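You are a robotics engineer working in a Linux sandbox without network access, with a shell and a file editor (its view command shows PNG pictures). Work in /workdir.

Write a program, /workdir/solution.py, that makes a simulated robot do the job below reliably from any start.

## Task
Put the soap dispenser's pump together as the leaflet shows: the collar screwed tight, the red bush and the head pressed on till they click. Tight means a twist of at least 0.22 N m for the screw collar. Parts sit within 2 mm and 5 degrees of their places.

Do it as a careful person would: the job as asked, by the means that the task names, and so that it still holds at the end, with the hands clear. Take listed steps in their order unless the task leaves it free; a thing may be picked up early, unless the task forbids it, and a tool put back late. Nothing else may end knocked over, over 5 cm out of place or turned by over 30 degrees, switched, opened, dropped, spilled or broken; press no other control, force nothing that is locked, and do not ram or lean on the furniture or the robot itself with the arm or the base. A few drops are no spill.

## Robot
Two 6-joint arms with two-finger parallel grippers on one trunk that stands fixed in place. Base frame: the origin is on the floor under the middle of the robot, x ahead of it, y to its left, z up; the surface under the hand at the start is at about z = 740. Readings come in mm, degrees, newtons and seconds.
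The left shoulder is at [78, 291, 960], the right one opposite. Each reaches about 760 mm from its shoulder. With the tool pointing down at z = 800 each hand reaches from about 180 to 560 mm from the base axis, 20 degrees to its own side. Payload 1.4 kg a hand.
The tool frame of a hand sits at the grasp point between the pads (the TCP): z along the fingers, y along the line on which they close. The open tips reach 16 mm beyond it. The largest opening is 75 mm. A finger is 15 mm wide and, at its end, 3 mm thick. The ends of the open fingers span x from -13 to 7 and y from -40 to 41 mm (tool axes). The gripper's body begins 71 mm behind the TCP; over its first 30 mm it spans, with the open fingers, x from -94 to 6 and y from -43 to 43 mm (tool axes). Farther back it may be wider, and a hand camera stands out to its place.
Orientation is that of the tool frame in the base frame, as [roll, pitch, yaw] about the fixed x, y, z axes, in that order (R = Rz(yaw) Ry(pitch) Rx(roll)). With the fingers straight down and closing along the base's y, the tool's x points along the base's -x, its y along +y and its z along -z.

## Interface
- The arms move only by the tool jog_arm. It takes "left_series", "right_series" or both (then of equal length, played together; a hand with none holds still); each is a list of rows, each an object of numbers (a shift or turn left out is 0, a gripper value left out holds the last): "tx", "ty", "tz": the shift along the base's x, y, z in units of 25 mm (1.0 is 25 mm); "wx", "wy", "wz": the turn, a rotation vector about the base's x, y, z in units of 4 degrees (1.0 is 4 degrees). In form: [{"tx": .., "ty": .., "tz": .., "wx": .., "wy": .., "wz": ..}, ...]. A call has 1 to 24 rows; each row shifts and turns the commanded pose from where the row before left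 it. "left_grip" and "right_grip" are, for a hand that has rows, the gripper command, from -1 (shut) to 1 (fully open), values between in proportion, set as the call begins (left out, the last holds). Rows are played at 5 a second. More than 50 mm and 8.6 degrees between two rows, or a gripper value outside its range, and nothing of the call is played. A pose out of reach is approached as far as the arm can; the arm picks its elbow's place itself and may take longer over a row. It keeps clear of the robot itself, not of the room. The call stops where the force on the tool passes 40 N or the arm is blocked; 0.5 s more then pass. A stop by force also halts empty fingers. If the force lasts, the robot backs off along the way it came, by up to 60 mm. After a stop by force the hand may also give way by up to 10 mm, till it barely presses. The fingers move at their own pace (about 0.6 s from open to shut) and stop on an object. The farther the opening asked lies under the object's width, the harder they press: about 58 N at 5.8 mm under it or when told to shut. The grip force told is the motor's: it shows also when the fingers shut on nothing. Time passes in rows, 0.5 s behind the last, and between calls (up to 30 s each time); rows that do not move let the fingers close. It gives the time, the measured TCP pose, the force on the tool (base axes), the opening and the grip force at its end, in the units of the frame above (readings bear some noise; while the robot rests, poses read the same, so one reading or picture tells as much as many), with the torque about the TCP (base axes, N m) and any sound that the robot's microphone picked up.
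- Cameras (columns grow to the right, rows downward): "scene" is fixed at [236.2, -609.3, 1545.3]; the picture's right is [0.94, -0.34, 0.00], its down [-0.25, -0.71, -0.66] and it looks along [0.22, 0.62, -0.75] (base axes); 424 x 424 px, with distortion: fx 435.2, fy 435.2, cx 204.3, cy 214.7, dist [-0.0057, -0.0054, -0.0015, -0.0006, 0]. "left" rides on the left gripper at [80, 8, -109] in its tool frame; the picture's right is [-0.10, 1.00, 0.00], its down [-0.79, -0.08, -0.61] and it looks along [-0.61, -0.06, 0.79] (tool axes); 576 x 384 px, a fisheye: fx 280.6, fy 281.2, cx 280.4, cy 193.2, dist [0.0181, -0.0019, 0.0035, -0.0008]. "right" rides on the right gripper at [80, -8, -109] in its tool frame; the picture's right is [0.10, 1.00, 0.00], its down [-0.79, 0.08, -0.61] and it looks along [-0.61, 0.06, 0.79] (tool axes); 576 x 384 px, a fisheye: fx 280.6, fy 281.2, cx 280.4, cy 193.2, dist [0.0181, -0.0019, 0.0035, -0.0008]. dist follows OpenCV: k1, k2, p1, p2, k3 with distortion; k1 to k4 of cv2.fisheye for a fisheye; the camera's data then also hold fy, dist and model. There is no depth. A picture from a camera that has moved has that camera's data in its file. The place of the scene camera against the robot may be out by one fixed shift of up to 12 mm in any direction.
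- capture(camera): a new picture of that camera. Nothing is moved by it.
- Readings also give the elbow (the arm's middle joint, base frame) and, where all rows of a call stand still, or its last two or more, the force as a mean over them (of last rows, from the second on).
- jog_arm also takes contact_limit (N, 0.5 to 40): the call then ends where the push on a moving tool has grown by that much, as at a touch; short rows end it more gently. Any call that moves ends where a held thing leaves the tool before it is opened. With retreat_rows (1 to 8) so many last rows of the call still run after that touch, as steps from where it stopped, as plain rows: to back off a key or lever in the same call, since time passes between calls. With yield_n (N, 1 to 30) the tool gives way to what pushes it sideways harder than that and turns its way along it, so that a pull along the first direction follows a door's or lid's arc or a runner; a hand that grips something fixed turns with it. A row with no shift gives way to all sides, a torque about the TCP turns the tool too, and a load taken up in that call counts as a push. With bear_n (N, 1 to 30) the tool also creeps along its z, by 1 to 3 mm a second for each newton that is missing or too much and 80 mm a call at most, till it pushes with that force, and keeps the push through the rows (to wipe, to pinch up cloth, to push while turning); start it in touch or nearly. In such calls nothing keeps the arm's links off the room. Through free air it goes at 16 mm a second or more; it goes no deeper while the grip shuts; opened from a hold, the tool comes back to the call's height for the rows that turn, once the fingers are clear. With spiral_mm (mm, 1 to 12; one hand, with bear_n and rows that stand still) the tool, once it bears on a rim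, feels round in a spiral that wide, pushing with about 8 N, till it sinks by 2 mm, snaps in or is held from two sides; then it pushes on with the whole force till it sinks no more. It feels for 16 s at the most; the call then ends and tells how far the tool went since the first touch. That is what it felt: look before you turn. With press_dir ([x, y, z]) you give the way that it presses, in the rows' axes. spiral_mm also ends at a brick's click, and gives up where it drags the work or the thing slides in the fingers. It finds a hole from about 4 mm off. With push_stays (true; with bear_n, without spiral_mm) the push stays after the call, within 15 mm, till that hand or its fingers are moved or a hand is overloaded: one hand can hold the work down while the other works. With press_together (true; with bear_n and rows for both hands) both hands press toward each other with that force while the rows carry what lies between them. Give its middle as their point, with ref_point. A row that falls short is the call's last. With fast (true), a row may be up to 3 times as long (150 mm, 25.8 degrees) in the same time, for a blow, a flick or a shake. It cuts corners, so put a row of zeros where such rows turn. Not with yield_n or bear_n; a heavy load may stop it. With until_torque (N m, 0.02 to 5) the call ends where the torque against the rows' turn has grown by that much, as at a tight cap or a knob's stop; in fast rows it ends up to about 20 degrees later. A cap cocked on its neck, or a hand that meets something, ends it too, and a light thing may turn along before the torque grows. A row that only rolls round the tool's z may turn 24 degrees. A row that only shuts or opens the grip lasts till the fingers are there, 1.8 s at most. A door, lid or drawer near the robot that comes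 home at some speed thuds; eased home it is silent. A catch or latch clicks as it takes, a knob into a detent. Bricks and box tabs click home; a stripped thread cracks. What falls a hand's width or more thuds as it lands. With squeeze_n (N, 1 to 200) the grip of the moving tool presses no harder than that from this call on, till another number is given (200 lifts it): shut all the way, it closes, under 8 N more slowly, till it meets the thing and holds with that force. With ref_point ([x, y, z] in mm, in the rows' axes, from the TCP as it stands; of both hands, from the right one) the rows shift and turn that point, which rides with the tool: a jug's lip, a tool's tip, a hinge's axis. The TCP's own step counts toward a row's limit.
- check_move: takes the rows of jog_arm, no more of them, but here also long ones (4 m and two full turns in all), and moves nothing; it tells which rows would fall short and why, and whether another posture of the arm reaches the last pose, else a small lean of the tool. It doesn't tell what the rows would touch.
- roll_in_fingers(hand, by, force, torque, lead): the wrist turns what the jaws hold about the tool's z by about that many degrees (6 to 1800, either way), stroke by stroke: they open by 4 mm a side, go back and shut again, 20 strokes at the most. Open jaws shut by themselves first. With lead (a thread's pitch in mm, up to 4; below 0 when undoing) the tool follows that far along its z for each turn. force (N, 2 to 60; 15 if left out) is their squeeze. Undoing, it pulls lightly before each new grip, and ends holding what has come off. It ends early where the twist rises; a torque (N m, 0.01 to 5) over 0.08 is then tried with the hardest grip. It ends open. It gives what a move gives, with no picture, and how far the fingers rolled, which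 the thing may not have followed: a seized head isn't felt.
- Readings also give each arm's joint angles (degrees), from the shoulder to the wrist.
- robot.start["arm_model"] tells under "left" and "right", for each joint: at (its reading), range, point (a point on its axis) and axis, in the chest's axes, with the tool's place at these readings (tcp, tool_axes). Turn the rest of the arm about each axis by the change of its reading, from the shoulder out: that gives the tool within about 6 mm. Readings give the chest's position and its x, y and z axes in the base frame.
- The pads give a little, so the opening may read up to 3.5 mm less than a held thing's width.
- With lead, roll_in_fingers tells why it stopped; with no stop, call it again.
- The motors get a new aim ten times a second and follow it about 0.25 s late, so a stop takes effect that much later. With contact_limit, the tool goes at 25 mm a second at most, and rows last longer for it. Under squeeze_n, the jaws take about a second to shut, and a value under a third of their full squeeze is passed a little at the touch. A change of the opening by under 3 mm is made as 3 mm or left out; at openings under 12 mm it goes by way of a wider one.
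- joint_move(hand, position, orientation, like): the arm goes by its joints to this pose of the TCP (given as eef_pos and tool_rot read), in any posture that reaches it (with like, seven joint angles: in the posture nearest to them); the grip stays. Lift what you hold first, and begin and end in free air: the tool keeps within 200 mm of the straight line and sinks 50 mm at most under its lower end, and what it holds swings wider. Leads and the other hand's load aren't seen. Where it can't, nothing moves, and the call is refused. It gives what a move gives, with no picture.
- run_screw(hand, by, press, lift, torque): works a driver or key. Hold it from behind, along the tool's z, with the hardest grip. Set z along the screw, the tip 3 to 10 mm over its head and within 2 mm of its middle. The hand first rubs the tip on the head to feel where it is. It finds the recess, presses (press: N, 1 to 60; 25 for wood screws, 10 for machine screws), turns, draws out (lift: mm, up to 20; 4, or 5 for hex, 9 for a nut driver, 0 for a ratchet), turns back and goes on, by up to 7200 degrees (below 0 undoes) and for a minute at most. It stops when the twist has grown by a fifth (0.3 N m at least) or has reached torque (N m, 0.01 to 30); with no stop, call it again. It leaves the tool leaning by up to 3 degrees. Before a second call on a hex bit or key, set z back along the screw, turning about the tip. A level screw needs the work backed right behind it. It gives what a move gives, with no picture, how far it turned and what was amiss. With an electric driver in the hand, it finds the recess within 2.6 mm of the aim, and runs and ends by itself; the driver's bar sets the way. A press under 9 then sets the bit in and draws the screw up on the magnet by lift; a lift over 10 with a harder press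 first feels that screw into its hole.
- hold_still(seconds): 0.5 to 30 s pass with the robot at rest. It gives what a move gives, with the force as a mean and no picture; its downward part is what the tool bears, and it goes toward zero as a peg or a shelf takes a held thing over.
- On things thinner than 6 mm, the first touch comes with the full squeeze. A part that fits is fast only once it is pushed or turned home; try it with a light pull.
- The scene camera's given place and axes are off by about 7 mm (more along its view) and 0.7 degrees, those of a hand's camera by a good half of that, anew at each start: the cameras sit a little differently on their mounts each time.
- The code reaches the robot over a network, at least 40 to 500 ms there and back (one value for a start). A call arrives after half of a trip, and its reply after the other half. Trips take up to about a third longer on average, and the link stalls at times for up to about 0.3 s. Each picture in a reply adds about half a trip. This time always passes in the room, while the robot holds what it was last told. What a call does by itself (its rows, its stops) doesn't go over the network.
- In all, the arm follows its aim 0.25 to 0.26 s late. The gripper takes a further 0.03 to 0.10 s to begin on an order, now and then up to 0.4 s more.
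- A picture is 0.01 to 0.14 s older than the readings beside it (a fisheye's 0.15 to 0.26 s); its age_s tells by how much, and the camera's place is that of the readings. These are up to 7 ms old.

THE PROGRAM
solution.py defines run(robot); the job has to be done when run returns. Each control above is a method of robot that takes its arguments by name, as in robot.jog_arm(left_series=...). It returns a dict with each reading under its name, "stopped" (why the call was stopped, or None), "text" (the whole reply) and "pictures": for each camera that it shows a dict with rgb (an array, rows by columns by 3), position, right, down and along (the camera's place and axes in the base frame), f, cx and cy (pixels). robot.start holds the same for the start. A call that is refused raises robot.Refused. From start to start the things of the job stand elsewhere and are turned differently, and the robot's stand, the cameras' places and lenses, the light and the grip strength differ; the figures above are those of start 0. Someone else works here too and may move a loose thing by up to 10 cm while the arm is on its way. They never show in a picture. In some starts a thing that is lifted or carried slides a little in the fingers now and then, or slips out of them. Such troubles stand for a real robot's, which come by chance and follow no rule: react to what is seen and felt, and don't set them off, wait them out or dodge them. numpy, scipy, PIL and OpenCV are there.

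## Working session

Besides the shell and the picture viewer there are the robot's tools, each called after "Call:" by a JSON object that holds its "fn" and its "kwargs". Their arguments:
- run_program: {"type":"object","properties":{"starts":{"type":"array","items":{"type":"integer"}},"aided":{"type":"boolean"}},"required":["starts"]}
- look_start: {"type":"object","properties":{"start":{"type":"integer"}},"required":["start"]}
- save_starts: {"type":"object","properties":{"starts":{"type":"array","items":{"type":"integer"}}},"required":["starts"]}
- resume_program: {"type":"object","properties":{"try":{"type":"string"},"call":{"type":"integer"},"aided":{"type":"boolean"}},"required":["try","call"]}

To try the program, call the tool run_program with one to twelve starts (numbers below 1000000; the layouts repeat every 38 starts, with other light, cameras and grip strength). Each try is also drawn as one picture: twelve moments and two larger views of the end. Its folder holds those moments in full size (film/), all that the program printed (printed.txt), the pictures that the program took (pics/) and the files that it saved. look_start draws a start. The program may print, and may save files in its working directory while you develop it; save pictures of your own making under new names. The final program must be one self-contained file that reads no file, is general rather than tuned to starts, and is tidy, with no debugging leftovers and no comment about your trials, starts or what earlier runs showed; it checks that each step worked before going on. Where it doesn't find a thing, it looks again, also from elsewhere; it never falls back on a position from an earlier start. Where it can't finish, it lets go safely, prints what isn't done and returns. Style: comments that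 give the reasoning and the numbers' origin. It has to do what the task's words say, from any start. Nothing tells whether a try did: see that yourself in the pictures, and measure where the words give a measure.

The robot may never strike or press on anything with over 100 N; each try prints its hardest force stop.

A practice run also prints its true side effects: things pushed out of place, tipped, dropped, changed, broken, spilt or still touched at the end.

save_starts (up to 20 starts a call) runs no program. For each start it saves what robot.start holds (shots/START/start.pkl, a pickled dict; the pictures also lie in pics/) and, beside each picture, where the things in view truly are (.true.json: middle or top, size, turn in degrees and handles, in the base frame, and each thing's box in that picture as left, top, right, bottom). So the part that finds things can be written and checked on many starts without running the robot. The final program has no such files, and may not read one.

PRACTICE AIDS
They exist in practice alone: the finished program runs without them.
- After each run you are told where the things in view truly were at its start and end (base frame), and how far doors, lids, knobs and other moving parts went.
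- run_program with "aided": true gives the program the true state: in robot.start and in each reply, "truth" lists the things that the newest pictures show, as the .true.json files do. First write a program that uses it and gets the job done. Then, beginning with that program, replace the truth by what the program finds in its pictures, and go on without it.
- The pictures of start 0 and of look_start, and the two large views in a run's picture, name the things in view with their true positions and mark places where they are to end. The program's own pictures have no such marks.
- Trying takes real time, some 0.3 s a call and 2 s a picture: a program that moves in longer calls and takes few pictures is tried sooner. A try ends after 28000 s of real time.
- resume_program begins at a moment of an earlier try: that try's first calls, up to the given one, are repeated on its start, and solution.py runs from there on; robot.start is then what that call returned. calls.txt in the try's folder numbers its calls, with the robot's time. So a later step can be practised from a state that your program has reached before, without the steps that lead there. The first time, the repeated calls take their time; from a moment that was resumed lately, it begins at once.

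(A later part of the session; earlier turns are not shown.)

```bash
cd /workdir && cat src/f_arm.py src/g_room.py src/h_eyes.py
```

```text
# ======================================================================================
# Moving an arm.
# ======================================================================================

class Trouble(Exception):
    """A step didn't work; the text says how."""


# Friction stops each motor this far short of its aim, give or take SCATTER (degrees).
DEAD_BAND = np.array([0.19, 0.48, 0.40, 0.28, 0.31, 0.25])
SCATTER = 0.13
STIFFNESS = np.array([80, 80, 80, 10, 10, 10])      # N m a radian, from pressing on the table
OPEN = 75.0


def between(A, B, share):
    """The pose part of the way from A to B, on a straight line."""
    return nudge(A, share * gap(A, B))


def ramp_to(a, b, pace, turning=6.5):
    """Even steps from one posture to another: `pace` mm and `turning` degrees of the tool at most."""
    tools = links(a + (b - a) * np.linspace(0, 1, 5)[:, None])[:, 6]
    steps = np.array([gap(A, B) for A, B in zip(tools, tools[1:])])
    count = int(4 * max(norm(steps[:, :3]).max() / pace, norm(steps[:, 3:]).max() / turning, np.abs(b - a).max() / 40)) + 1
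    return a + (b - a) * np.arange(1, count + 1)[:, None] / count


class Arm:
    """Moves are planned in the motors' angles and handed over as rows of tool steps, so that each
    joint's dead band can be made up for by itself."""

    def __init__(self, side, robot, belief):
        self.side, self.robot, self.belief = side, robot, belief
        self.other, self.load, self.grey = None, None, None
        self.note(robot.start)
        self.aim = self.q.copy()        # where the motors were last told to go
        self.bias = np.zeros(6)         # the aim, less the reading, at which a motor doesn't push

    @property
    def q(self):
        return self.belief.motors[self.side]

    @property
    def tool(self):
        return self.belief.at(self.side)

    def note(self, reply):
        """Takes the readings of a reply.  The joint angles are rounded to 0.1 degree, which is
        0.7 mm at the tool, so they are refined by the tool's and the elbow's readings."""
        side, mirror = self.side, 1 if self.side == 'right' else -1
        a = reply[side + '_joint angles']
        rough = np.array([mirror * a[0], a[1], a[3], a[4], mirror * (a[5] - 90), mirror * a[6]])
        roll, pitch, yaw = reply[side + '_tool_rot']
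        read = pose(np.subtract(reply[side + '_eef_pos'], SHOULDERS[side]),
                    turn(yaw * EZ) @ turn(pitch * EY) @ turn(roll * EX))
        elbow = np.subtract(reply[side + '_elbow'], SHOULDERS[side])

        def misses(step):
            frames = links(rough + step)
            off = gap(read, frames[6])
            return np.r_[step / 0.04, off[:3] / 0.1, off[3:] / 0.04, (frames[2, :3, 3] - elbow) / 0.1]

        self.belief.move(side, rough - np.linalg.lstsq(slopes(misses, 6), misses(np.zeros(6)), rcond=None)[0])
        self.opening = reply[side + '_grip_width']
        self.force = np.array(reply.get(side + '_mean force', reply[side + '_wrist_force']))
        self.reply = reply

    def motors_for(self, T):
        """The motors' angles that truly put the tool at T (or a stack); NaN where none do."""
        true = joints_for(inverse(self.belief.values[self.side + ' base']) @ T)
        q = true
        for _ in range(2):
            q = q + true - self.belief.true_joints(self.side, q)
        return np.where(((q > RANGES[:, 0]) & (q < RANGES[:, 1])).all(-1, keepdims=True), q, np.nan)

    def frames(self, q):
        return self.belief.values[self.side + ' base'] @ links(self.belief.true_joints(self.side, q))

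    def play(self, aims, opening=None, **options):
        """Sends the motors through the aims, one a row.  Returns whether `until_torque` stopped it;
        any other stop is a trouble."""
        if opening is not None:
            options[self.side + '_grip'] = float(np.clip(2 * opening / OPEN - 1, -1, 1))
        aims = [q for a, b in zip([self.aim, *aims], aims) for q in ramp_to(a, b, 44, 7.5)]
        for first in range(0, len(aims), 24):
            batch = np.array([self.aim, *aims[first:first + 24]])
            tools = links(batch)[:, 6]
            steps = [np.r_[(B - A)[:3, 3] / 25, turn_vector(B[:3, :3] @ A[:3, :3].T) / 4]
                     for A, B in zip(tools, tools[1:])]
            rows = [dict(zip(('tx', 'ty', 'tz', 'wx', 'wy', 'wz'), step.tolist())) for step in steps]
            self.note(self.robot.jog_arm(**{self.side + '_series': rows}, **options))
            self.aim = batch[-1]
            # After a stop, or a row that fell short, the robot's own aim is about where the arm is.
            if self.reply['stopped']:
                self.aim = self.q + self.bias
                if 'torque grew' in self.reply['stopped']:
                    return True
                raise Trouble(self.reply['stopped'].split(';')[0])
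        return False

    def strain_for(self, q, push, twist=0.0):
        """How far beyond the postures q the motors must aim to push the load straight down with
        `push` N, and to twist it clockwise with `twist` N m.  Aiming lower would not do: the
        wrist is so much softer than the arm that the hand would swerve."""
        point = self.belief.values[self.load][:3, 3] if self.load else 15 * EZ
        levers = adjoint(pose(-point)) @ joint_levers(q)
        down = -self.frames(q)[6, 2, :3]
        return np.degrees((np.degrees(push * down @ levers[:3]) / 1000 + twist * down @ levers[3:]) / STIFFNESS)

    def follow(self, path, pace=30.0, free=True, push=0.0, **options):
        """Goes through motor angles, `pace` mm a row at most, leading each joint by its dead band.
        In `free` air, what is left of the way teaches the bias."""
        aims = []
        for a, b in zip([self.q, *path], path):
            way = np.clip((b - a) / 0.1, -1, 1)
            aims += [q + self.bias + way * DEAD_BAND + (push and self.strain_for(q, push)) for q in ramp_to(a, b, pace)]
        stopped = self.play(aims + aims[-1:], **options)
        if free:
            short = path[-1] - self.q
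            missed = joint_levers(self.q) @ short
            if norm(missed[:3]) > 18 or norm(missed[3:]) > 4:
                log('SHORT', self.side, path[-1], self.q, self.other.q)
                self.aim = self.q + self.bias
                raise Trouble('the %s arm fell short of its aim' % self.side)
            self.bias += 0.3 * np.clip(short, -0.5, 0.5) * (np.abs(b - a) > 0.3)
        return stopped

    def straight(self, goal, start=None):
        """Motor angles along the straight line to the tool pose `goal`."""
        start = self.tool if start is None else start
        step = gap(start, goal)
        count = int(max(norm(step[:3]) / 10, norm(step[3:]) / 5)) + 1
        return self.motors_for(np.array([between(start, goal, k / count) for k in range(1, count + 1)]))

    def line(self, goal, pace=15.0, **options):
        path = self.straight(goal)
        if np.isnan(path).any():
            raise Trouble('a straight move leaves the reach of the arm')
        return self.follow(path, pace, **options)

    def step_joints(self, change):
        """A small move of some joints, while the others rest in the middle of their dead bands."""
        way, start = np.sign(change), self.q
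        change = change + (way * SLACK + self.belief.slack[self.side]) * (way != 0)
        aim = start + change + self.bias + way * DEAD_BAND
        self.play([(self.aim + aim) / 2, aim])
        self.bias += 0.35 * np.clip(start + change - self.q, -0.5, 0.5)

    def settle(self, goal, tip, across=0.4, along=1.0, tilt=1.0, axis=EZ, tries=10):
        """Brings the tool's point `tip` to where it is in the pose `goal`, within tolerances across
        and along an axis of the room.  Every joint that moves adds its scatter, so each step
        takes the few joints that promise the least error.  Returns whether it got there."""
        to_axis = swing(axis, EZ)
        for attempt in range(tries + 1):
            T = self.tool
            into = to_axis @ T[:3, :3]
            weigh = np.diag(1 / np.array([across, across, along, tilt, tilt, 5 * tilt]))
            weigh = weigh @ np.kron(np.eye(2), into) @ adjoint(pose(-tip))
            miss = weigh @ gap(T, goal)
            if max(norm(miss[:2]), abs(miss[2]), norm(miss[3:])) < 1:
                return True
            if attempt == tries:
                return False
            levers, best = weigh @ joint_levers(self.q), (np.inf, None)
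            for chosen in (np.arange(1, 64)[:, None] >> np.arange(6)) % 2 > 0:
                A, change = levers[:, chosen], np.zeros(6)
                change[chosen] = np.linalg.solve(A.T @ A + 1e-3 * np.eye(chosen.sum()), A.T @ miss)
                # Scatter counts half: an unlucky step can be taken again.
                cost = norm(miss - levers @ change) ** 2 + 0.5 * SCATTER ** 2 * np.sum(A * A)
                best = min(best, (cost, change), key=lambda option: option[0])
            self.step_joints(best[1])

    def fingers(self, opening, squeeze=None):
        options = {} if squeeze is None else {'squeeze_n': squeeze}
        self.play([self.aim] * (1 if squeeze is None else 6), opening, **options)

    def photo(self):
        picture = self.robot.capture(camera=self.side)['pictures'][self.side]
        return self.develop(picture)

    def develop(self, picture):
        """A View that also remembers who took it, and in which posture."""
        view = View(picture, self.grey)
        view.arm, view.q = self, self.q
        view.hands = gripper(self.opening), (gripper(self.other.opening), self.other.tool)
        return view


# ======================================================================================
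# Keeping clear: the arms as balls, against the things as the belief has them.
# ======================================================================================

STAND = [box('grey', (-200, 165), (-380, 380), (0, 905), 200)] + [
    cup('grey', 75, 0, 895, 1020, (x, y, 0)) for x, y, _ in SHOULDERS.values()]
FAR = 40.0          # clearances are told up to this


def finger_balls(opening):
    """Balls (x, y, z, radius) that fill the two fingers, in the tool's frame."""
    balls = []
    for z in (14.5, 12, 9, 5, 0, -6, -13, -22, -33, -46):
        radius = np.interp(z, (-58, -13, 16), (11, 3.1, 1.3))
        near, far = np.interp(z, (-58, 16), (9.5, 7)) - radius, np.interp(z, (-58, 16), (-68, -5.5)) + radius
        y = opening / 2 + radius + np.interp(z, (-58, 16), (2, 0))
        for x in np.linspace(near, far, int((near - far) / max(2 * radius, 4)) + 2):
            balls += [(x, y, z, radius), (x, -y, z, radius)]
    return np.array(balls)


def arm_balls(side, opening):
    """Balls round an arm, by link: the fingers, their roots, the plate that these run on, the motor
    and the camera on its bracket.  They are a little larger than the things they stand for."""
    roots = [(x, y, -63, 13.5) for x in np.linspace(-84, -1, 7) for y in (opening / 2 + 15, -opening / 2 - 15)]
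    plate = [(x, y, -85, 19) for x in np.linspace(-79, -9, 4) for y in np.linspace(-29, 29, 4)]
    motor = [(-44, 0, -115, 38), (-44, 0, -145, 40)]
    camera = [(x, MOUNTS[side][1, 3], z, radius) for x, z, radius in ((84, -113, 26), (55, -128, 12), (30, -130, 12), (5, -130, 12))]
    return {1: np.array([(0, 0, z, 50) for z in (180, 220)]),
            2: np.array([(0, 0, z, 48) for z in (0, 65, 130, 190, 252)]),
            4: np.array([(0, 0, 0, 48)]),
            6: np.vstack([finger_balls(opening), roots, plate, motor, camera])}


def load_balls(name):
    """Balls round a carried thing, in its own frame."""
    balls = []
    for solid in SHAPES[name]:
        if isinstance(solid, Round):
            ends = min(solid.radius / 2, (solid.high - solid.low) / 2)
            heights = np.linspace(solid.low + ends, solid.high - ends, int((solid.high - solid.low) / 10) + 2)
            balls += [(0, 0, z, solid.radius) for z in heights]
        else:
            balls += [(*corner, 3) for corner in solid.corners]
    return np.array(balls)


def placed_balls(arm, q, opening, with_load):
    """Centres (posture, ball, xyz) and radii of an arm's balls for a stack of postures."""
    frames, sets = arm.frames(q), arm_balls(arm.side, opening)
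    if with_load and arm.load:
        balls = load_balls(arm.load)
        sets[6] = np.vstack([sets[6], np.c_[carry(arm.belief.values[arm.load], balls[:, :3]), balls[:, 3]]])
    centres = [np.einsum('nij,mj->nmi', frames[:, k, :3, :3], balls[:, :3]) + frames[:, k, None, :3, 3]
               for k, balls in sets.items()]
    return np.concatenate(centres, 1), np.concatenate([balls[:, 3] for balls in sets.values()])


def ball_clearance(centres, radii, bodies):
    """The least distance, for each row of balls, to the bodies [(solids, pose)]."""
    out = np.full(centres.shape[:2], FAR)
    radii = np.broadcast_to(radii, out.shape)
    for solids, T in bodies:
        back = inverse(T)
        for solid in solids:
            near = norm(centres - carry(T, solid.middle)) < solid.extent + radii + FAR
            if near.any():
                out[near] = np.minimum(out[near], solid.distance(carry(back, centres[near])) - radii[near])
    return out.min(1)


def standing(belief, skip=()):
    """The things that aren't in a hand, as (solids, pose)."""
    return [(SHAPES[name], belief.at(name)) for name in SHAPES
            if name in belief.values and name not in skip and belief.frames[name] not in SIDES]


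def clearance(arm, q, opening=None, skip=(), with_load=False, mind_other=True):
    """How far the arm stays from everything, in each of a stack of postures (-FAR if NaN)."""
    out, real = np.full(len(q), -FAR), ~np.isnan(q).any(1)
    if real.any():
        centres, radii = placed_balls(arm, q[real], arm.opening if opening is None else opening, with_load)
        least = np.minimum((centres[..., 2] - radii).min(1) - TABLE,
                           ball_clearance(centres, radii, standing(arm.belief, skip) + [(STAND, np.eye(4))]))
        out[real] = np.minimum(least, apart(centres, radii, arm.other, arm.other.q[None]) if mind_other else FAR)
    return out


def apart(centres, radii, other, q, opening=None):
    """The least distance of each row of balls to the other arm in the postures q."""
    theirs, sizes = placed_balls(other, q, other.opening if opening is None else opening, False)
    if other.load and opening is None:
        theirs, sizes = placed_balls(other, q, other.opening, True)
    gaps = cdist(centres.reshape(-1, 3), theirs.reshape(-1, 3)) - np.tile(sizes, len(q))
    return (gaps.min(1).reshape(len(centres), -1) - radii).min(1)


def route(arm, goal, room=14.0):
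    """Postures that take the arm and its load to the posture `goal`, `room` mm clear of everything
    (less close to either end, if it begins or ends in a tight place).  None if there is no way."""
    ends = np.array([arm.q, goal])
    tight, tools = clearance(arm, ends, with_load=True), arm.frames(ends)[:, 6]

    def clear(q):
        away = norm(arm.frames(q)[:, 6, None, :3, 3] - tools[:, :3, 3])
        return clearance(arm, q, with_load=True) >= np.minimum(room, (tight - 1.5 + 0.1 * away).min(1))

    def free(a, b):
        q = a + (b - a) * np.linspace(0, 1, int(np.abs(b - a).max() / 1.2) + 2)[:, None]
        return clear(np.vstack([q[1:3], q[::7], q[-3:]])).all() and clear(q).all()

    if free(*ends):
        return [goal]
    # Stops on the way: drawn up or back from either end, and scattered round the ends and home.
    # The shortest way over them is tried, and a leg that proves blocked is struck out.
    drawn = np.array([shifted(T, d * way) for T in tools for d in (20, 50, 90, 140)
                      for way in (EZ, -T[:3, 2], unit(EZ - T[:3, 2]))])
    raised = [q + (0, -lift, fold, lift - fold, 0, 0) for q in ends for lift, fold in ((10, 0), (20, 0), (25, 20), (40, 30))]
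    scattered = np.random.default_rng(0).normal([*ends, HOME[arm.side]], (20, 12, 15, 20, 20, 20), (40, 3, 6))
    stops = np.clip(np.vstack([arm.motors_for(drawn), raised, HOME[arm.side], *scattered]), *RANGES.T)
    stops = np.vstack([ends, stops[clear(stops)]])
    legs, tried = cdist(*[stops * (1, 1, 0.8, 0.5, 0.4, 0.15)] * 2) ** 1.2 + 8, set()
    while len(tried) < 400:
        before = dijkstra(legs, indices=1, return_predecessors=True)[1]
        way = [0]
        while before[way[-1]] >= 0:
            way.append(before[way[-1]])
        if way[-1] != 1:
            return None
        for a, b in zip(way, way[1:]):
            if (a, b) not in tried:
                tried.add((a, b))
                if not free(stops[a], stops[b]):
                    legs[a, b] = legs[b, a] = np.inf
                    break
        else:
            return list(stops[way[1:]])
    return None


def bearing(arm, point):
    """The direction of a point from an arm's shoulder."""
    x, y, _ = point - SHOULDERS[arm.side]
    return np.degrees(np.arctan2(y, x))


def hand_turn(heading, pitch):
    """The hand with its fingers down, then swung forward by `pitch`, seen to face `heading`."""
    return turn(heading * EZ) @ turn(-pitch * EY) @ np.diag([-1.0, 1, -1])


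# Where an arm waits: above its own side of the table, clear of the middle.
HOME = {side: joints_for(pose((250, 40 * sign, 60), hand_turn(0, 15))) for side, sign in zip(SIDES, (1, -1))}


def travel(arm, goal, pace=35.0, opening=None):
    """Takes the arm to a posture by a free way; there the fingers go to `opening`."""
    if norm(goal - arm.q) < 1.5 and opening is None:
        return
    path = None if np.isnan(goal).any() else route(arm, goal)
    if path is None:
        raise Trouble('no free way for the %s arm' % arm.side)
    arm.follow(path, pace)
    if opening is not None and abs(opening - arm.opening) > 2:
        arm.fingers(opening)


def make_way(arm, postures):
    """Sends the other arm home if it is near where this one is going."""
    if apart(*placed_balls(arm, postures, OPEN, True), arm.other, arm.other.q[None]).min() < 35:
        travel(arm.other, HOME[arm.other.side])


# ======================================================================================
# Looking: pictures go into the belief.
# ======================================================================================

def sight_blockers(arm, camera, skip=()):
    """Everything that may stand in the way of a camera at this pose, in its frame."""
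    belief, back = arm.belief, inverse(camera)
    things = [(SHAPES[name], belief.at(name)) for name in SHAPES if name in belief.values and name not in skip]
    return [(solids, back @ T) for solids, T in things + [(gripper(arm.other.opening), arm.other.tool)]] + [
        (gripper(arm.opening), inverse(belief.values[arm.side + ' mount']))]


def landmarks(belief, but=None):
    return [name for name in ('long', 'short', 'bottle') if belief.frames.get(name) == 'room' and name != but]


def learn_mount(arm, view):
    """The fingers' outline tells how the camera sits on the hand.  Only their ends are alike."""
    belief = arm.belief
    seen = belief.fixed(np.eye(4)).seen_from(belief.own(arm.side + ' mount'))
    fit = Fit(view, gripper(arm.opening), seen.T, belief.doubt(seen),
              trusted=lambda rows: (rows[:, 2] > -44) & on_rim(rows) & (np.abs(rows[:, 2] + 12.9) > 0.01))
    if fit.share > 0.6:
        belief.learn(seen, fit.info, fit.pull)
    return fit


def fit_thing(arm, view, name, noise=0.0):
    belief = arm.belief
    camera = belief.camera(arm.side)
    seen = belief.where(name).seen_from(camera)
    blockers = sight_blockers(arm, camera.T, [name])
    return seen, Fit(view, SHAPES[name], seen.T, belief.doubt(seen) + noise, blockers)


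def shift_noise(belief, name):
    """How far a thing may have shifted unnoticed: in the fingers, on the bottle or over the table."""
    frame, middle = belief.frames[name], pose(SHAPES[name][0].middle)
    if frame != 'room':
        return adjoint(middle) @ (spread(4, 4, 4, 9, 9, 9) if frame in SIDES else spread(1, 1, 3, 3, 3, 9)) @ adjoint(middle).T
    A = adjoint(middle @ pose(R=belief.at(name)[:3, :3].T))
    return A @ spread(6, 6, 0.2, 0.3, 0.3, 5) @ A.T


def look(arm, names, view=None, steady=()):
    """Takes a picture and learns from each of the named things that is found about where the belief
    has it.  Returns name: True (found), False (in sight, but not there) or None (out of sight)."""
    view, found, belief = view or arm.photo(), {}, arm.belief
    for name in names:
        seen, fit = fit_thing(arm, view, name)
        if name not in steady and fit.count >= 15 and (fit.share < 0.75 or fit.surprise > 4):
            noise = shift_noise(belief, name)
            _, wider = fit_thing(arm, view, name, noise)
            if wider.share > max(0.65, fit.share + (0.08 if fit.surprise < 4 else -0.05)):
                belief.loosen(name, noise)
                fit = wider
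        found[name] = None if fit.count < 15 else bool(fit.share > 0.6 and fit.surprise < 4)
        if found[name]:
            belief.learn(seen, fit.info, fit.pull)
    return found


def table_grey(picture):
    """The table's colour in this camera: the commonest near-grey where the table should be."""
    view = View(picture, (100, 100, 100))
    camera = pose(picture['position'], np.c_[picture['right'], picture['down'], picture['along']])
    spots = np.array([(x, y, TABLE) for x in range(220, 640, 8) for y in range(-450, 450, 8)])
    pixels = view.pixel(carry(inverse(camera), spots))
    # The gripper fills the lower middle of the picture.
    pixels = pixels[view.shows(pixels) & (pixels[:, 1] < 150 + 0.4 * np.abs(pixels[:, 0] - 280))]
    colours = sample(view.rgb, pixels[None])[0] + 1
    grey = np.median(colours, 0)
    for _ in range(3):
        ratio = np.log(colours / grey)
        grey = np.median(colours[(np.ptp(ratio, axis=1) < 0.12) & (np.abs(ratio.mean(1)) < 0.4)], 0)
    return grey


def vantage(arm, points, headings, best_heading, distances, dips, bodies=(), avoid=None):
    """A posture from which the arm's camera sees all the points past its own fingers and past the
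    bodies.  `headings` and `dips` are directions of sight to choose from; `avoid` holds postures
    of the other arm to keep clear of."""
    middle, mount = np.mean(points, 0), arm.belief.values[arm.side + ' mount']
    options = np.array([(h, dip, d, aside, pitch) for h in headings for dip in dips for d in distances
                        for aside in (-40, -25, 0, 25, 40) for pitch in range(45 - dip, 90 - dip, 10)], float)
    turns = {key: hand_turn(*key) for key in {(h + aside, pitch) for h, _, _, aside, pitch in options}}
    tools = np.tile(np.eye(4), (len(options), 1, 1))
    tools[:, :3, :3] = [turns[h + aside, pitch] for h, _, _, aside, pitch in options]
    h, dip = np.radians(options[:, :2].T)
    sight = np.c_[np.cos(h) * np.cos(dip), np.sin(h) * np.cos(dip), -np.sin(dip)]
    tools[:, :3, 3] = middle - options[:, 2:3] * sight - tools[:, :3, :3] @ mount[:3, 3]
    q = arm.motors_for(tools)
    cost = (options[:, 2] / 10 + np.abs(options[:, 0] - best_heading) / 5 + np.abs(options[:, 1] - np.median(dips)) / 5
            + np.abs(options[:, 3]) / 25 + np.abs(q[:, 4]) / 40)
    hand = [(gripper(OPEN), np.eye(4))]
    for k in np.argsort(cost)[:np.isfinite(cost).sum()]:
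        local = carry(inverse(tools[k]), points)
        seen = unit(carry(inverse(mount), local))
        # The picture spans 39 degrees up and down and 57 to the sides.
        if (np.abs(seen[:, :2]) > (0.75, 0.56)).any() or hidden(local, mount[:3, 3], hand).any():
            continue
        if hidden(points, carry(tools[k], mount[:3, 3]), bodies).any():
            continue
        if clearance(arm, q[k:k + 1], OPEN, mind_other=False)[0] < 16:
            continue
        if avoid is None or apart(*placed_balls(arm, q[k:k + 1], OPEN, False), arm.other, avoid)[0] > 22:
            return q[k]
    return None
```

```bash
cd /workdir && cat src/i_find.py
```

```text
# ======================================================================================
# Finding things.  Pictures from several places are laid over each other as a map seen from
# above: what really is at the map's height adds up, and the leaflet's drawings, the arms'
# shadows and the background do not.
# ======================================================================================

CELL = 3.0
MAP = np.stack(np.meshgrid(np.arange(170, 800, CELL), np.arange(-660, 660, CELL), indexing='ij'), -1)
BOARDS = ('long', 'short')
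# Where the left hand takes its pictures of the table (x, y, z, heading, pitch); the right mirrors it.
SURVEY = [(300, 300, 1040, 0, 12), (250, 390, 1000, 30, 0), (400, 430, 1000, -50, 20),
          (410, 280, 1030, 0, 15), (420, 130, 1020, -25, 15), (300, 120, 1020, -15, 3)]
HOLDERS = {'tube': (128, 0, 0), 'piston': (64, 0, 0)}


def camera_of(view):
    arm = view.arm
    return arm.frames(view.q)[6] @ arm.belief.values[arm.side + ' mount']


def bodies_in(view, skip):
    """The hands and the known things, as (solids, pose) in the camera's frame."""
    belief, back = view.arm.belief, inverse(camera_of(view))
    own, other = view.hands
    return [(own, inverse(belief.values[view.arm.side + ' mount']))] + [
        (solids, back @ T) for solids, T in [other, *standing(belief, skip)]]


def uncovered(view, bodies):
    """A mask of the pixels that show none of the bodies.  Of a board's top only the rim counts."""
    mask = np.ones(view.light.shape, np.uint8)
    for solids, T in bodies:
        for solid in solids:
            points = carry(T, solid.edges[0][::3])
            points = points[unit(points)[:, 2] > 0.2]
            pixels = view.pixel(points).astype(np.int32)
            if solid.colour == 'wood' and isinstance(solid, Block):
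                mask[tuple(pixels[view.shows(pixels)].T[::-1])] = 0
            elif len(points):
                cv2.fillConvexPoly(mask, cv2.convexHull(pixels), 0)
    return cv2.erode(mask, disc(7))


def ground(belief, spots, skip=()):
    """The height of the table, or of a board, at each (x, y)."""
    points = np.insert(spots, 2, TABLE + 6, -1)
    on = [SHAPES[name][0].distance(carry(inverse(belief.at(name)), points)) < 0
          for name in BOARDS if name in belief.values and name not in skip]
    return TABLE + 12 * np.any(on, 0) + 0 * points[..., 2]


def chart(views, colour, height, skip=()):
    """How much each cell of the map, at a height above the ground, looks like a colour."""
    cells = np.dstack([MAP, ground(views[0].arm.belief, MAP) + height])
    total, weights = 0, 1e-6
    for view in views:
        points = carry(inverse(camera_of(view)), cells)
        pixels = view.pixel(points)
        free = view.shows(pixels) * sample(uncovered(view, bodies_in(view, skip)), pixels)
        if colour == 'steel':
            like = sample(view.wires().likeness(colour), pixels)
        else:
            like = sample(view.likeness(colour), pixels)
        if colour in ('white', 'grey'):
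            # These differ from the table only by being lighter or darker than what is round them.
            light = sample(np.log(view.soft.mean(2) + 10), pixels) * (1 if colour == 'white' else -1)
            like = like * ramp(cv2.morphologyEx(light, cv2.MORPH_TOPHAT, disc(13)), 0.03, 0.25)
        weight = free * (400 / norm(points)) ** 2
        total, weights = total + weight * like, weights + weight
    return (total / (weights + 0.3)).astype(np.float32)


def find_slab(picture, length, width):
    """The pose on the table in which a rectangle stands out best from a map, and its contrast."""
    coarse = cv2.blur(picture, (2, 2))[::2, ::2]
    offsets = np.stack(np.meshgrid(*[np.arange(-41, 42) * 2 * CELL] * 2, indexing='ij'), -1)
    best = (-np.inf,)
    for yaw in range(0, 180, 3):
        R = turn(yaw * EZ)
        beyond = (np.abs(offsets @ R[:2, :2]) - (length / 2, width / 2)).max(-1)
        inside, border = beyond < 0, (beyond >= 0) & (beyond < 24)
        score = cv2.filter2D(coarse, -1, inside / inside.sum() - border / border.sum(), borderType=cv2.BORDER_REPLICATE)
        if score.max() > best[0]:
            best = score.max(), pose(np.r_[MAP[::2, ::2].reshape(-1, 2)[score.argmax()], TABLE], R)
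    return best[::-1]


def rough_fit(view, name):
    """A fit of a board with a long reach: each point of its outline is drawn to the best step from
    wood to no wood within 30 pixels.  Teaches the belief, and returns (points that were
    already within 5 pixels, points in sight)."""
    belief = view.arm.belief
    belief.move(view.arm.side, view.q)
    seen, bodies = belief.where(name).seen_from(belief.camera(view.arm.side)), bodies_in(view, BOARDS)
    outline = Outline(view, SHAPES[name][:1], seen.T, bodies, 4.0, on_rim)
    if outline.count < 20:
        return 0, 0
    pixels, normals, J = outline.project(seen.T)
    t = np.arange(-36, 37)
    line = pixels[:, None] + normals[:, None] * t[:, None]
    wood = outline.likeness(line)
    bare = (1 - wood) * view.shows(line) * sample(uncovered(view, bodies), line)
    step = (cv2.blur(wood, (7, 1))[:, 3:-9] * cv2.blur(bare, (7, 1))[:, 9:-3]) * (1 - np.abs(t[6:-6]) / 100)
    misses, found = t[6:-6][step.argmax(1)], step.max(1) > 0.35
    slack = spread(5, 5, 5, 1.5, 1.5, 1.5)
    prior, left = np.linalg.inv(belief.doubt(seen) + slack), 0 * misses
    for scale in (16, 8, 4, 4):
        weighed = J.T * found / (1 + (left / scale) ** 2) ** 2 / 6 ** 2
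        left = misses - J @ np.linalg.solve(weighed @ J + prior, weighed @ misses)
    belief.learn(seen, *discounted(weighed @ J, weighed @ misses, slack))
    return np.sum(found & (np.abs(misses) < 5)), outline.count


def find_boards(arms, views):
    """Finds the two boards, and learns the arms' errors from how the pictures show them."""
    belief, now = arms[0].belief, [arm.q for arm in arms]
    wood, slabs = chart(views, 'wood', 12), []
    for _ in BOARDS:
        T, contrast = find_slab(wood, 290, 88)
        if contrast < 0.2:
            raise Trouble('the drying boards are not to be found')
        wood *= SHAPES['long'][0].distance(carry(inverse(T), np.insert(MAP, 2, TABLE + 6, -1))) > 15
        slabs.append(T)

    # Which board is which shows in its length.  The first fits start far off, so each round
    # hands on its poses, but not its trust in them.
    blank, trials = copy.deepcopy((belief.values, belief.cov)), []
    for order in (slabs, slabs[::-1]):
        belief.values = copy.deepcopy(blank[0])
        for _ in range(4):
            belief.cov = blank[1].copy()
            for name, T in zip(BOARDS, order):
                belief.put(name, belief.values.get(name, T), spread(25, 25, 0.1, 0.1, 0.1, 3))
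            share = np.divide(*np.sum([rough_fit(view, name) for view in views for name in BOARDS], 0))
        log('rough', share)
        trials.append((share, belief.values, belief.cov))
    _, belief.values, belief.cov = max(trials, key=lambda trial: trial[0])

    def support(name, T):
        belief.put(name, T, 0)
        share = refine(nearest(views, T.T[:3, 3], 5), name, T.T, spread(2, 2, 2, 0.5, 0.5, 0.5))[1]
        log('support', name, share)
        return share

    def calibrate(mm):
        slack = spread(*[mm] * 3, *[mm / 4] * 3)
        for view in views:
            belief.move(view.arm.side, view.q)
            for name in BOARDS:
                seen, fit = fit_thing(view.arm, view, name, slack)
                if fit.count > 60 and fit.share > 0.7 and fit.surprise < 4:
                    belief.learn(seen, *discounted(fit.info, fit.pull, slack))

    # Which way round each lies shows in its pegs.
    for name in BOARDS:
        half = pose(R=turn(180 * EZ))
        if support(name, belief.own(name)) > support(name, belief.own(name) @ half):
            belief.put(name, belief.own(name) @ half, 0)
    calibrate(2)
    calibrate(0.5)
    for arm, q in zip(arms, now):
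        belief.move(arm.side, q)


def nearest(views, point, count):
    """The views that show a point from the least distance."""
    rated = []
    for view in views:
        local = carry(inverse(camera_of(view)), [point])
        if view.shows(view.pixel(local), 15)[0] and not hidden(local, np.zeros(3), bodies_in(view, SHAPES))[0]:
            rated.append((norm(local[0]), view))
    return [view for _, view in sorted(rated, key=lambda pair: pair[0])[:count]]


def lowest(name, T):
    """The lowest point of a thing, in its own frame."""
    points = np.vstack([solid.edges[0] for solid in SHAPES[name]])
    return points[np.argmin(points @ T[2, :3])]


def floors_near(belief, name, spot):
    """The heights that a thing near a spot may rest on: it may overhang a board's edge."""
    return np.unique(ground(belief, spot + square([-12, 0, 12]), [name]))


def resting(belief, name, T):
    """As a measurement (information, pull): a thing's lowest point is on the table or a board."""
    point = lowest(name, T)
    *spot, height = carry(T, point)
    H = np.r_[T[2, :3], np.radians(np.cross(point, T[2, :3]))] / 0.5
    return np.outer(H, H), H * min(floors_near(belief, name, spot) - height, key=abs) / 0.5


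def refine(views, name, T, doubt):
    """Fits a resting thing's pose to several views together.  Each camera's place counts as known
    to a millimetre or so.  Returns the pose, the share of its outline that is found, and how
    closely the outline lies on edges of its colour."""
    slack, prior, guess = spread(1, 1, 1, 0.3, 0.3, 0.3), np.linalg.inv(doubt), T
    scenes = [(view, inverse(camera_of(view)), bodies_in(view, [name])) for view in views]
    for stage in range(4):
        fits = [Fit(view, SHAPES[name], back @ T, doubt + slack, bodies) for view, back, bodies in scenes]
        terms = [discounted(fit.info, fit.pull, slack) for fit in fits if fit.share > 0.45]
        if not terms:
            return T, 0, 0
        info, pull = map(sum, zip(*terms, *[resting(views[0].arm.belief, name, T)] * (stage > 0)))
        doubt = np.linalg.inv(info + prior)
        T = nudge(T, doubt @ (pull - prior @ gap(guess, T)))
    count = sum(fit.count for fit in fits) + 10
    return T, *np.sum([(fit.share * fit.count, fit.closeness() * fit.count) for fit in fits if fit.count], 0) / count


def find_leaflet(views):
    """Its print is full of thin lines, like the spring.  The map shows them behind its lower edge."""
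    T, contrast = find_slab(chart(views, 'steel', 0), 420, 60)
    T = T @ pose(R=turn((90 if T[0, 1] > 0 else -90) * EZ)) @ pose(-30 * EX)
    T, share, _ = refine(nearest(views, T[:3, 3], 6), 'leaflet', T, spread(5, 25, 0.1, 0.1, 0.1, 2))
    log('leaflet', contrast, share)
    return T


def attitudes(name):
    """The ways in which a part may lie, as one list of rotations for each tilt.  They are some 30
    degrees apart; long parts cannot lean, but need finer steps round the vertical."""
    if name in ('ring', 'bush', 'collar', 'head'):
        leans = [(tilt, max(1, round(12 * np.sin(np.radians(tilt))))) for tilt in range(0, 181, 30)]
    else:
        leans = [(0, 1)] + [(87, 24)] * (name != 'ball') + [(180, 1)] * (name == 'barrel')
    return [[turn(360 * k / count * EZ) @ turn(tilt * EY) @ turn(spin * EZ) for k in range(count)
             for spin in range(0, 360, 360 if name != 'head' else 24 if count > 1 else 12)] for tilt, count in leans]


def middle_of(name):
    return (max(solid.high for solid in SHAPES[name] if isinstance(solid, Round)) / 2) * EZ


def spots_of(views, name, skip):
    """Where the map shows a part's colour, at the height of its middle as it stands or lies; and
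    where it was before, or else its holder on the long board."""
    belief, solid, peaks = views[0].arm.belief, SHAPES[name][name == 'bottle'], []
    for height in (solid.middle[2], solid.radius)[:1 + (solid.middle[2] > 15)]:
        picture = cv2.GaussianBlur(chart(views, solid.colour, height, skip), (0, 0), 0.7 * solid.radius / CELL)
        tops = picture == cv2.dilate(picture, disc(11))
        peaks += zip(picture[tops], MAP[tops])
    spots = ([carry(belief.at(name), middle_of(name))[:2]] if name in belief.values else
             [carry(belief.at('long'), HOLDERS[name])[:2]] if name in HOLDERS else [])
    for strength, spot in sorted(peaks, key=lambda peak: -peak[0])[:4]:
        if strength > 0.5 * max(peak[0] for peak in peaks) and all(norm(spot - other) > 12 for other in spots):
            spots.append(spot)
    return spots


def likeliest(views, name, turns, spot):
    """Of the rotations, resting on the table or a board near a spot, the pose whose outline fits
    the views best.  Each view in turn weeds out two thirds."""
    solids, middle, floors = SHAPES[name], middle_of(name), floors_near(views[0].arm.belief, name, spot)
    reach = 8 + middle[2] / 3
    shifts = np.array([(x, y, z) for x, y in square(np.linspace(-reach, reach, 13)) for z in floors - floors[-1]])
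    poses = [pose(np.r_[spot, 0] - R @ middle, R) for R in turns]
    rated = [[shifted(T, (floors[-1] - carry(T, lowest(name, T))[2]) * EZ), 0 * shifts[:, 0], 10] for T in poses]
    for view in views:
        back, bodies = inverse(camera_of(view)), bodies_in(view, [name])
        for entry in rated:
            T, centre = back @ entry[0], carry(entry[0], middle)
            outline = Outline(view.wires() if name == 'spring' else view, solids, T, bodies, 4.0, on_rim)
            if outline.count > 3:
                moves = view.pixel(carry(back, centre + shifts)) - view.pixel(carry(back, centre))
                entry[1] += outline.count * outline.match(*outline.project(T)[:2], moves, 2.0)
                entry[2] += outline.count
        rated = sorted(rated, key=lambda entry: -entry[1].max() / entry[2])[:max(4, len(rated) // 3)]
    T, score, count = rated[0]
    return score.max() / count, shifted(T, shifts[score.argmax()])


def recognise(views, name):
    """The pose in which a part fits the views best, and the share of its outline found there."""
    belief, middle, colour = views[0].arm.belief, adjoint(pose(middle_of(name))), SHAPES[name][0].colour
    # The map masks other things only where they could be taken for this one.
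    skip = [other for other in SEATS if colour in HUES and SHAPES[other][0].colour != colour]
    rated, found = [], [(np.eye(4), 0, 0)]
    for spot in spots_of(views, name, [name, *skip, *BOARDS * (name != 'spring')]):
        near = nearest(views, np.r_[spot, TABLE + 25], 3)
        if near:
            rated += [(*likeliest(near, name, turns, spot), near) for turns in attitudes(name)]
    for score, T, near in rated:
        if score > 0.7 * max(entry[0] for entry in rated):
            lean = 1 if abs(T[2, 2]) > 0.99 else 12
            found.append(refine(near, name, T, middle @ spread(2.5, 2.5, 2.5, lean, lean, 12) @ middle.T))
            log('      try', name, T[:3, 3], '%.2f' % score, angle(T[:3, 2], EZ).round(), '->', angle(found[-1][0][:3, 2], EZ).round(), '%.2f' % found[-1][1], '%.2f' % found[-1][2])
    return max(found, key=lambda entry: entry[1] + 2 * entry[2])[:2]


def lay(belief, name, T):
    """Takes in that a part rests at about this pose.  What stands nearly upright stands quite so,
    but for the tube, which hangs by its cup, and the piston: these have play in their holders."""
    flat, middle = abs(T[2, 2]) > np.cos(np.radians(6)), adjoint(pose(middle_of(name)))
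    belief.put(name, T, middle @ spread(2, 2, 2, *[2 if flat else 5] * 2, 4) @ middle.T)
    if flat and name not in HOLDERS:
        level(belief, name)
    if not (flat and name == 'tube'):
        belief.learn(belief.where(name), *resting(belief, name, belief.at(name)))


def level(belief, name):
    known = belief.where(name)
    R = known.T[:3, :3]
    H = np.c_[np.zeros((2, 3)), R[:2]] / 0.1
    belief.learn(known, H.T @ H, H.T @ turn_vector(swing(R[:, 2], np.sign(R[2, 2]) * EZ))[:2] / 0.1)


def survey(arms):
    """Pictures of the whole table, from places that are above anything on it."""
    views = []
    for arm, mirror in zip(arms, (1, -1)):
        travel(arm.other, HOME[arm.other.side])
        for x, y, z, heading, pitch in SURVEY:
            T = pose(np.subtract((x, mirror * y, z), SHOULDERS[arm.side]), hand_turn(mirror * heading, pitch))
            travel(arm, joints_for(T), opening=None if arm.load else OPEN)
            views.append(arm.photo())
            look(arm, landmarks(arm.belief), views[-1])
    return views


def search(views):
    """Looks for all parts that are missing.  The spring comes last, as any edge resembles it."""
    belief = views[0].arm.belief
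    for name in ('bottle', 'barrel', 'collar', 'head', 'ring', 'bush', 'ball', 'tube', 'piston', 'spring'):
        if name not in belief.values:
            T, share = recognise(views, name)
            log('   search', name, '%.2f' % share, T[:3, 3], angle(T[:3, 2], EZ).round())
            if share > 0.6:
                lay(belief, name, T)


def close_looks(arms, name, aside):
    """Two near pictures of a thing, from about `aside` degrees to the left and right."""
    belief, views = arms[0].belief, []
    middle = carry(belief.at(name), middle_of(name))
    reach = SHAPES[name][0].radius * 0.7
    points = middle + [(0, 0, 0), *np.c_[square([-reach, reach]), [0] * 4], (0, 0, SHAPES[name][0].extent / 2)]
    if name in HOLDERS and belief.at(name)[2, 2] > 0.9:
        points = points + 32 * EZ * (points[:, 2:] == middle[2])
    distances = np.array((140, 170, 200, 240)) + (80 if name == 'bottle' else 0)
    for arm in sorted(arms, key=lambda arm: norm(middle - SHOULDERS[arm.side])):
        own = bearing(arm, middle)
        for way in (1, -1):
            q = vantage(arm, points, own + way * np.arange(10, 111, 20), own + way * aside, distances,
                        (30, 40, 50, 65), bodies=standing(belief, [name]))
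            if q is not None and len(views) < 2:
                make_way(arm, q[None])
                travel(arm, q, opening=OPEN)
                views.append(arm.photo())
                look(arm, landmarks(belief, name), views[-1])
    return views


def locate(arms, name):
    """Makes sure where a thing is on the table, and how it lies."""
    belief = arms[0].belief
    for aside, good in ((35, 0.76), (60, 0.72), (20, 0.68), (45, 0.64), (75, 0.6)):
        if name not in belief.values:
            search(survey(arms))
        if name in belief.values:
            before, views = carry(belief.at(name), middle_of(name)), close_looks(arms, name, aside)
            T, share = recognise(views, name) if views else (None, 0)
            log('   locate', name, len(views), '%.2f' % share)
            if share < 0.55:
                belief.forget(name)
                continue
            lay(belief, name, T)
            if share > good and norm(carry(T, middle_of(name)) - before) < 25:
                look(views[-1].arm, [name], views[-1])
                return
    raise Trouble('the %s is not to be found' % name)
```

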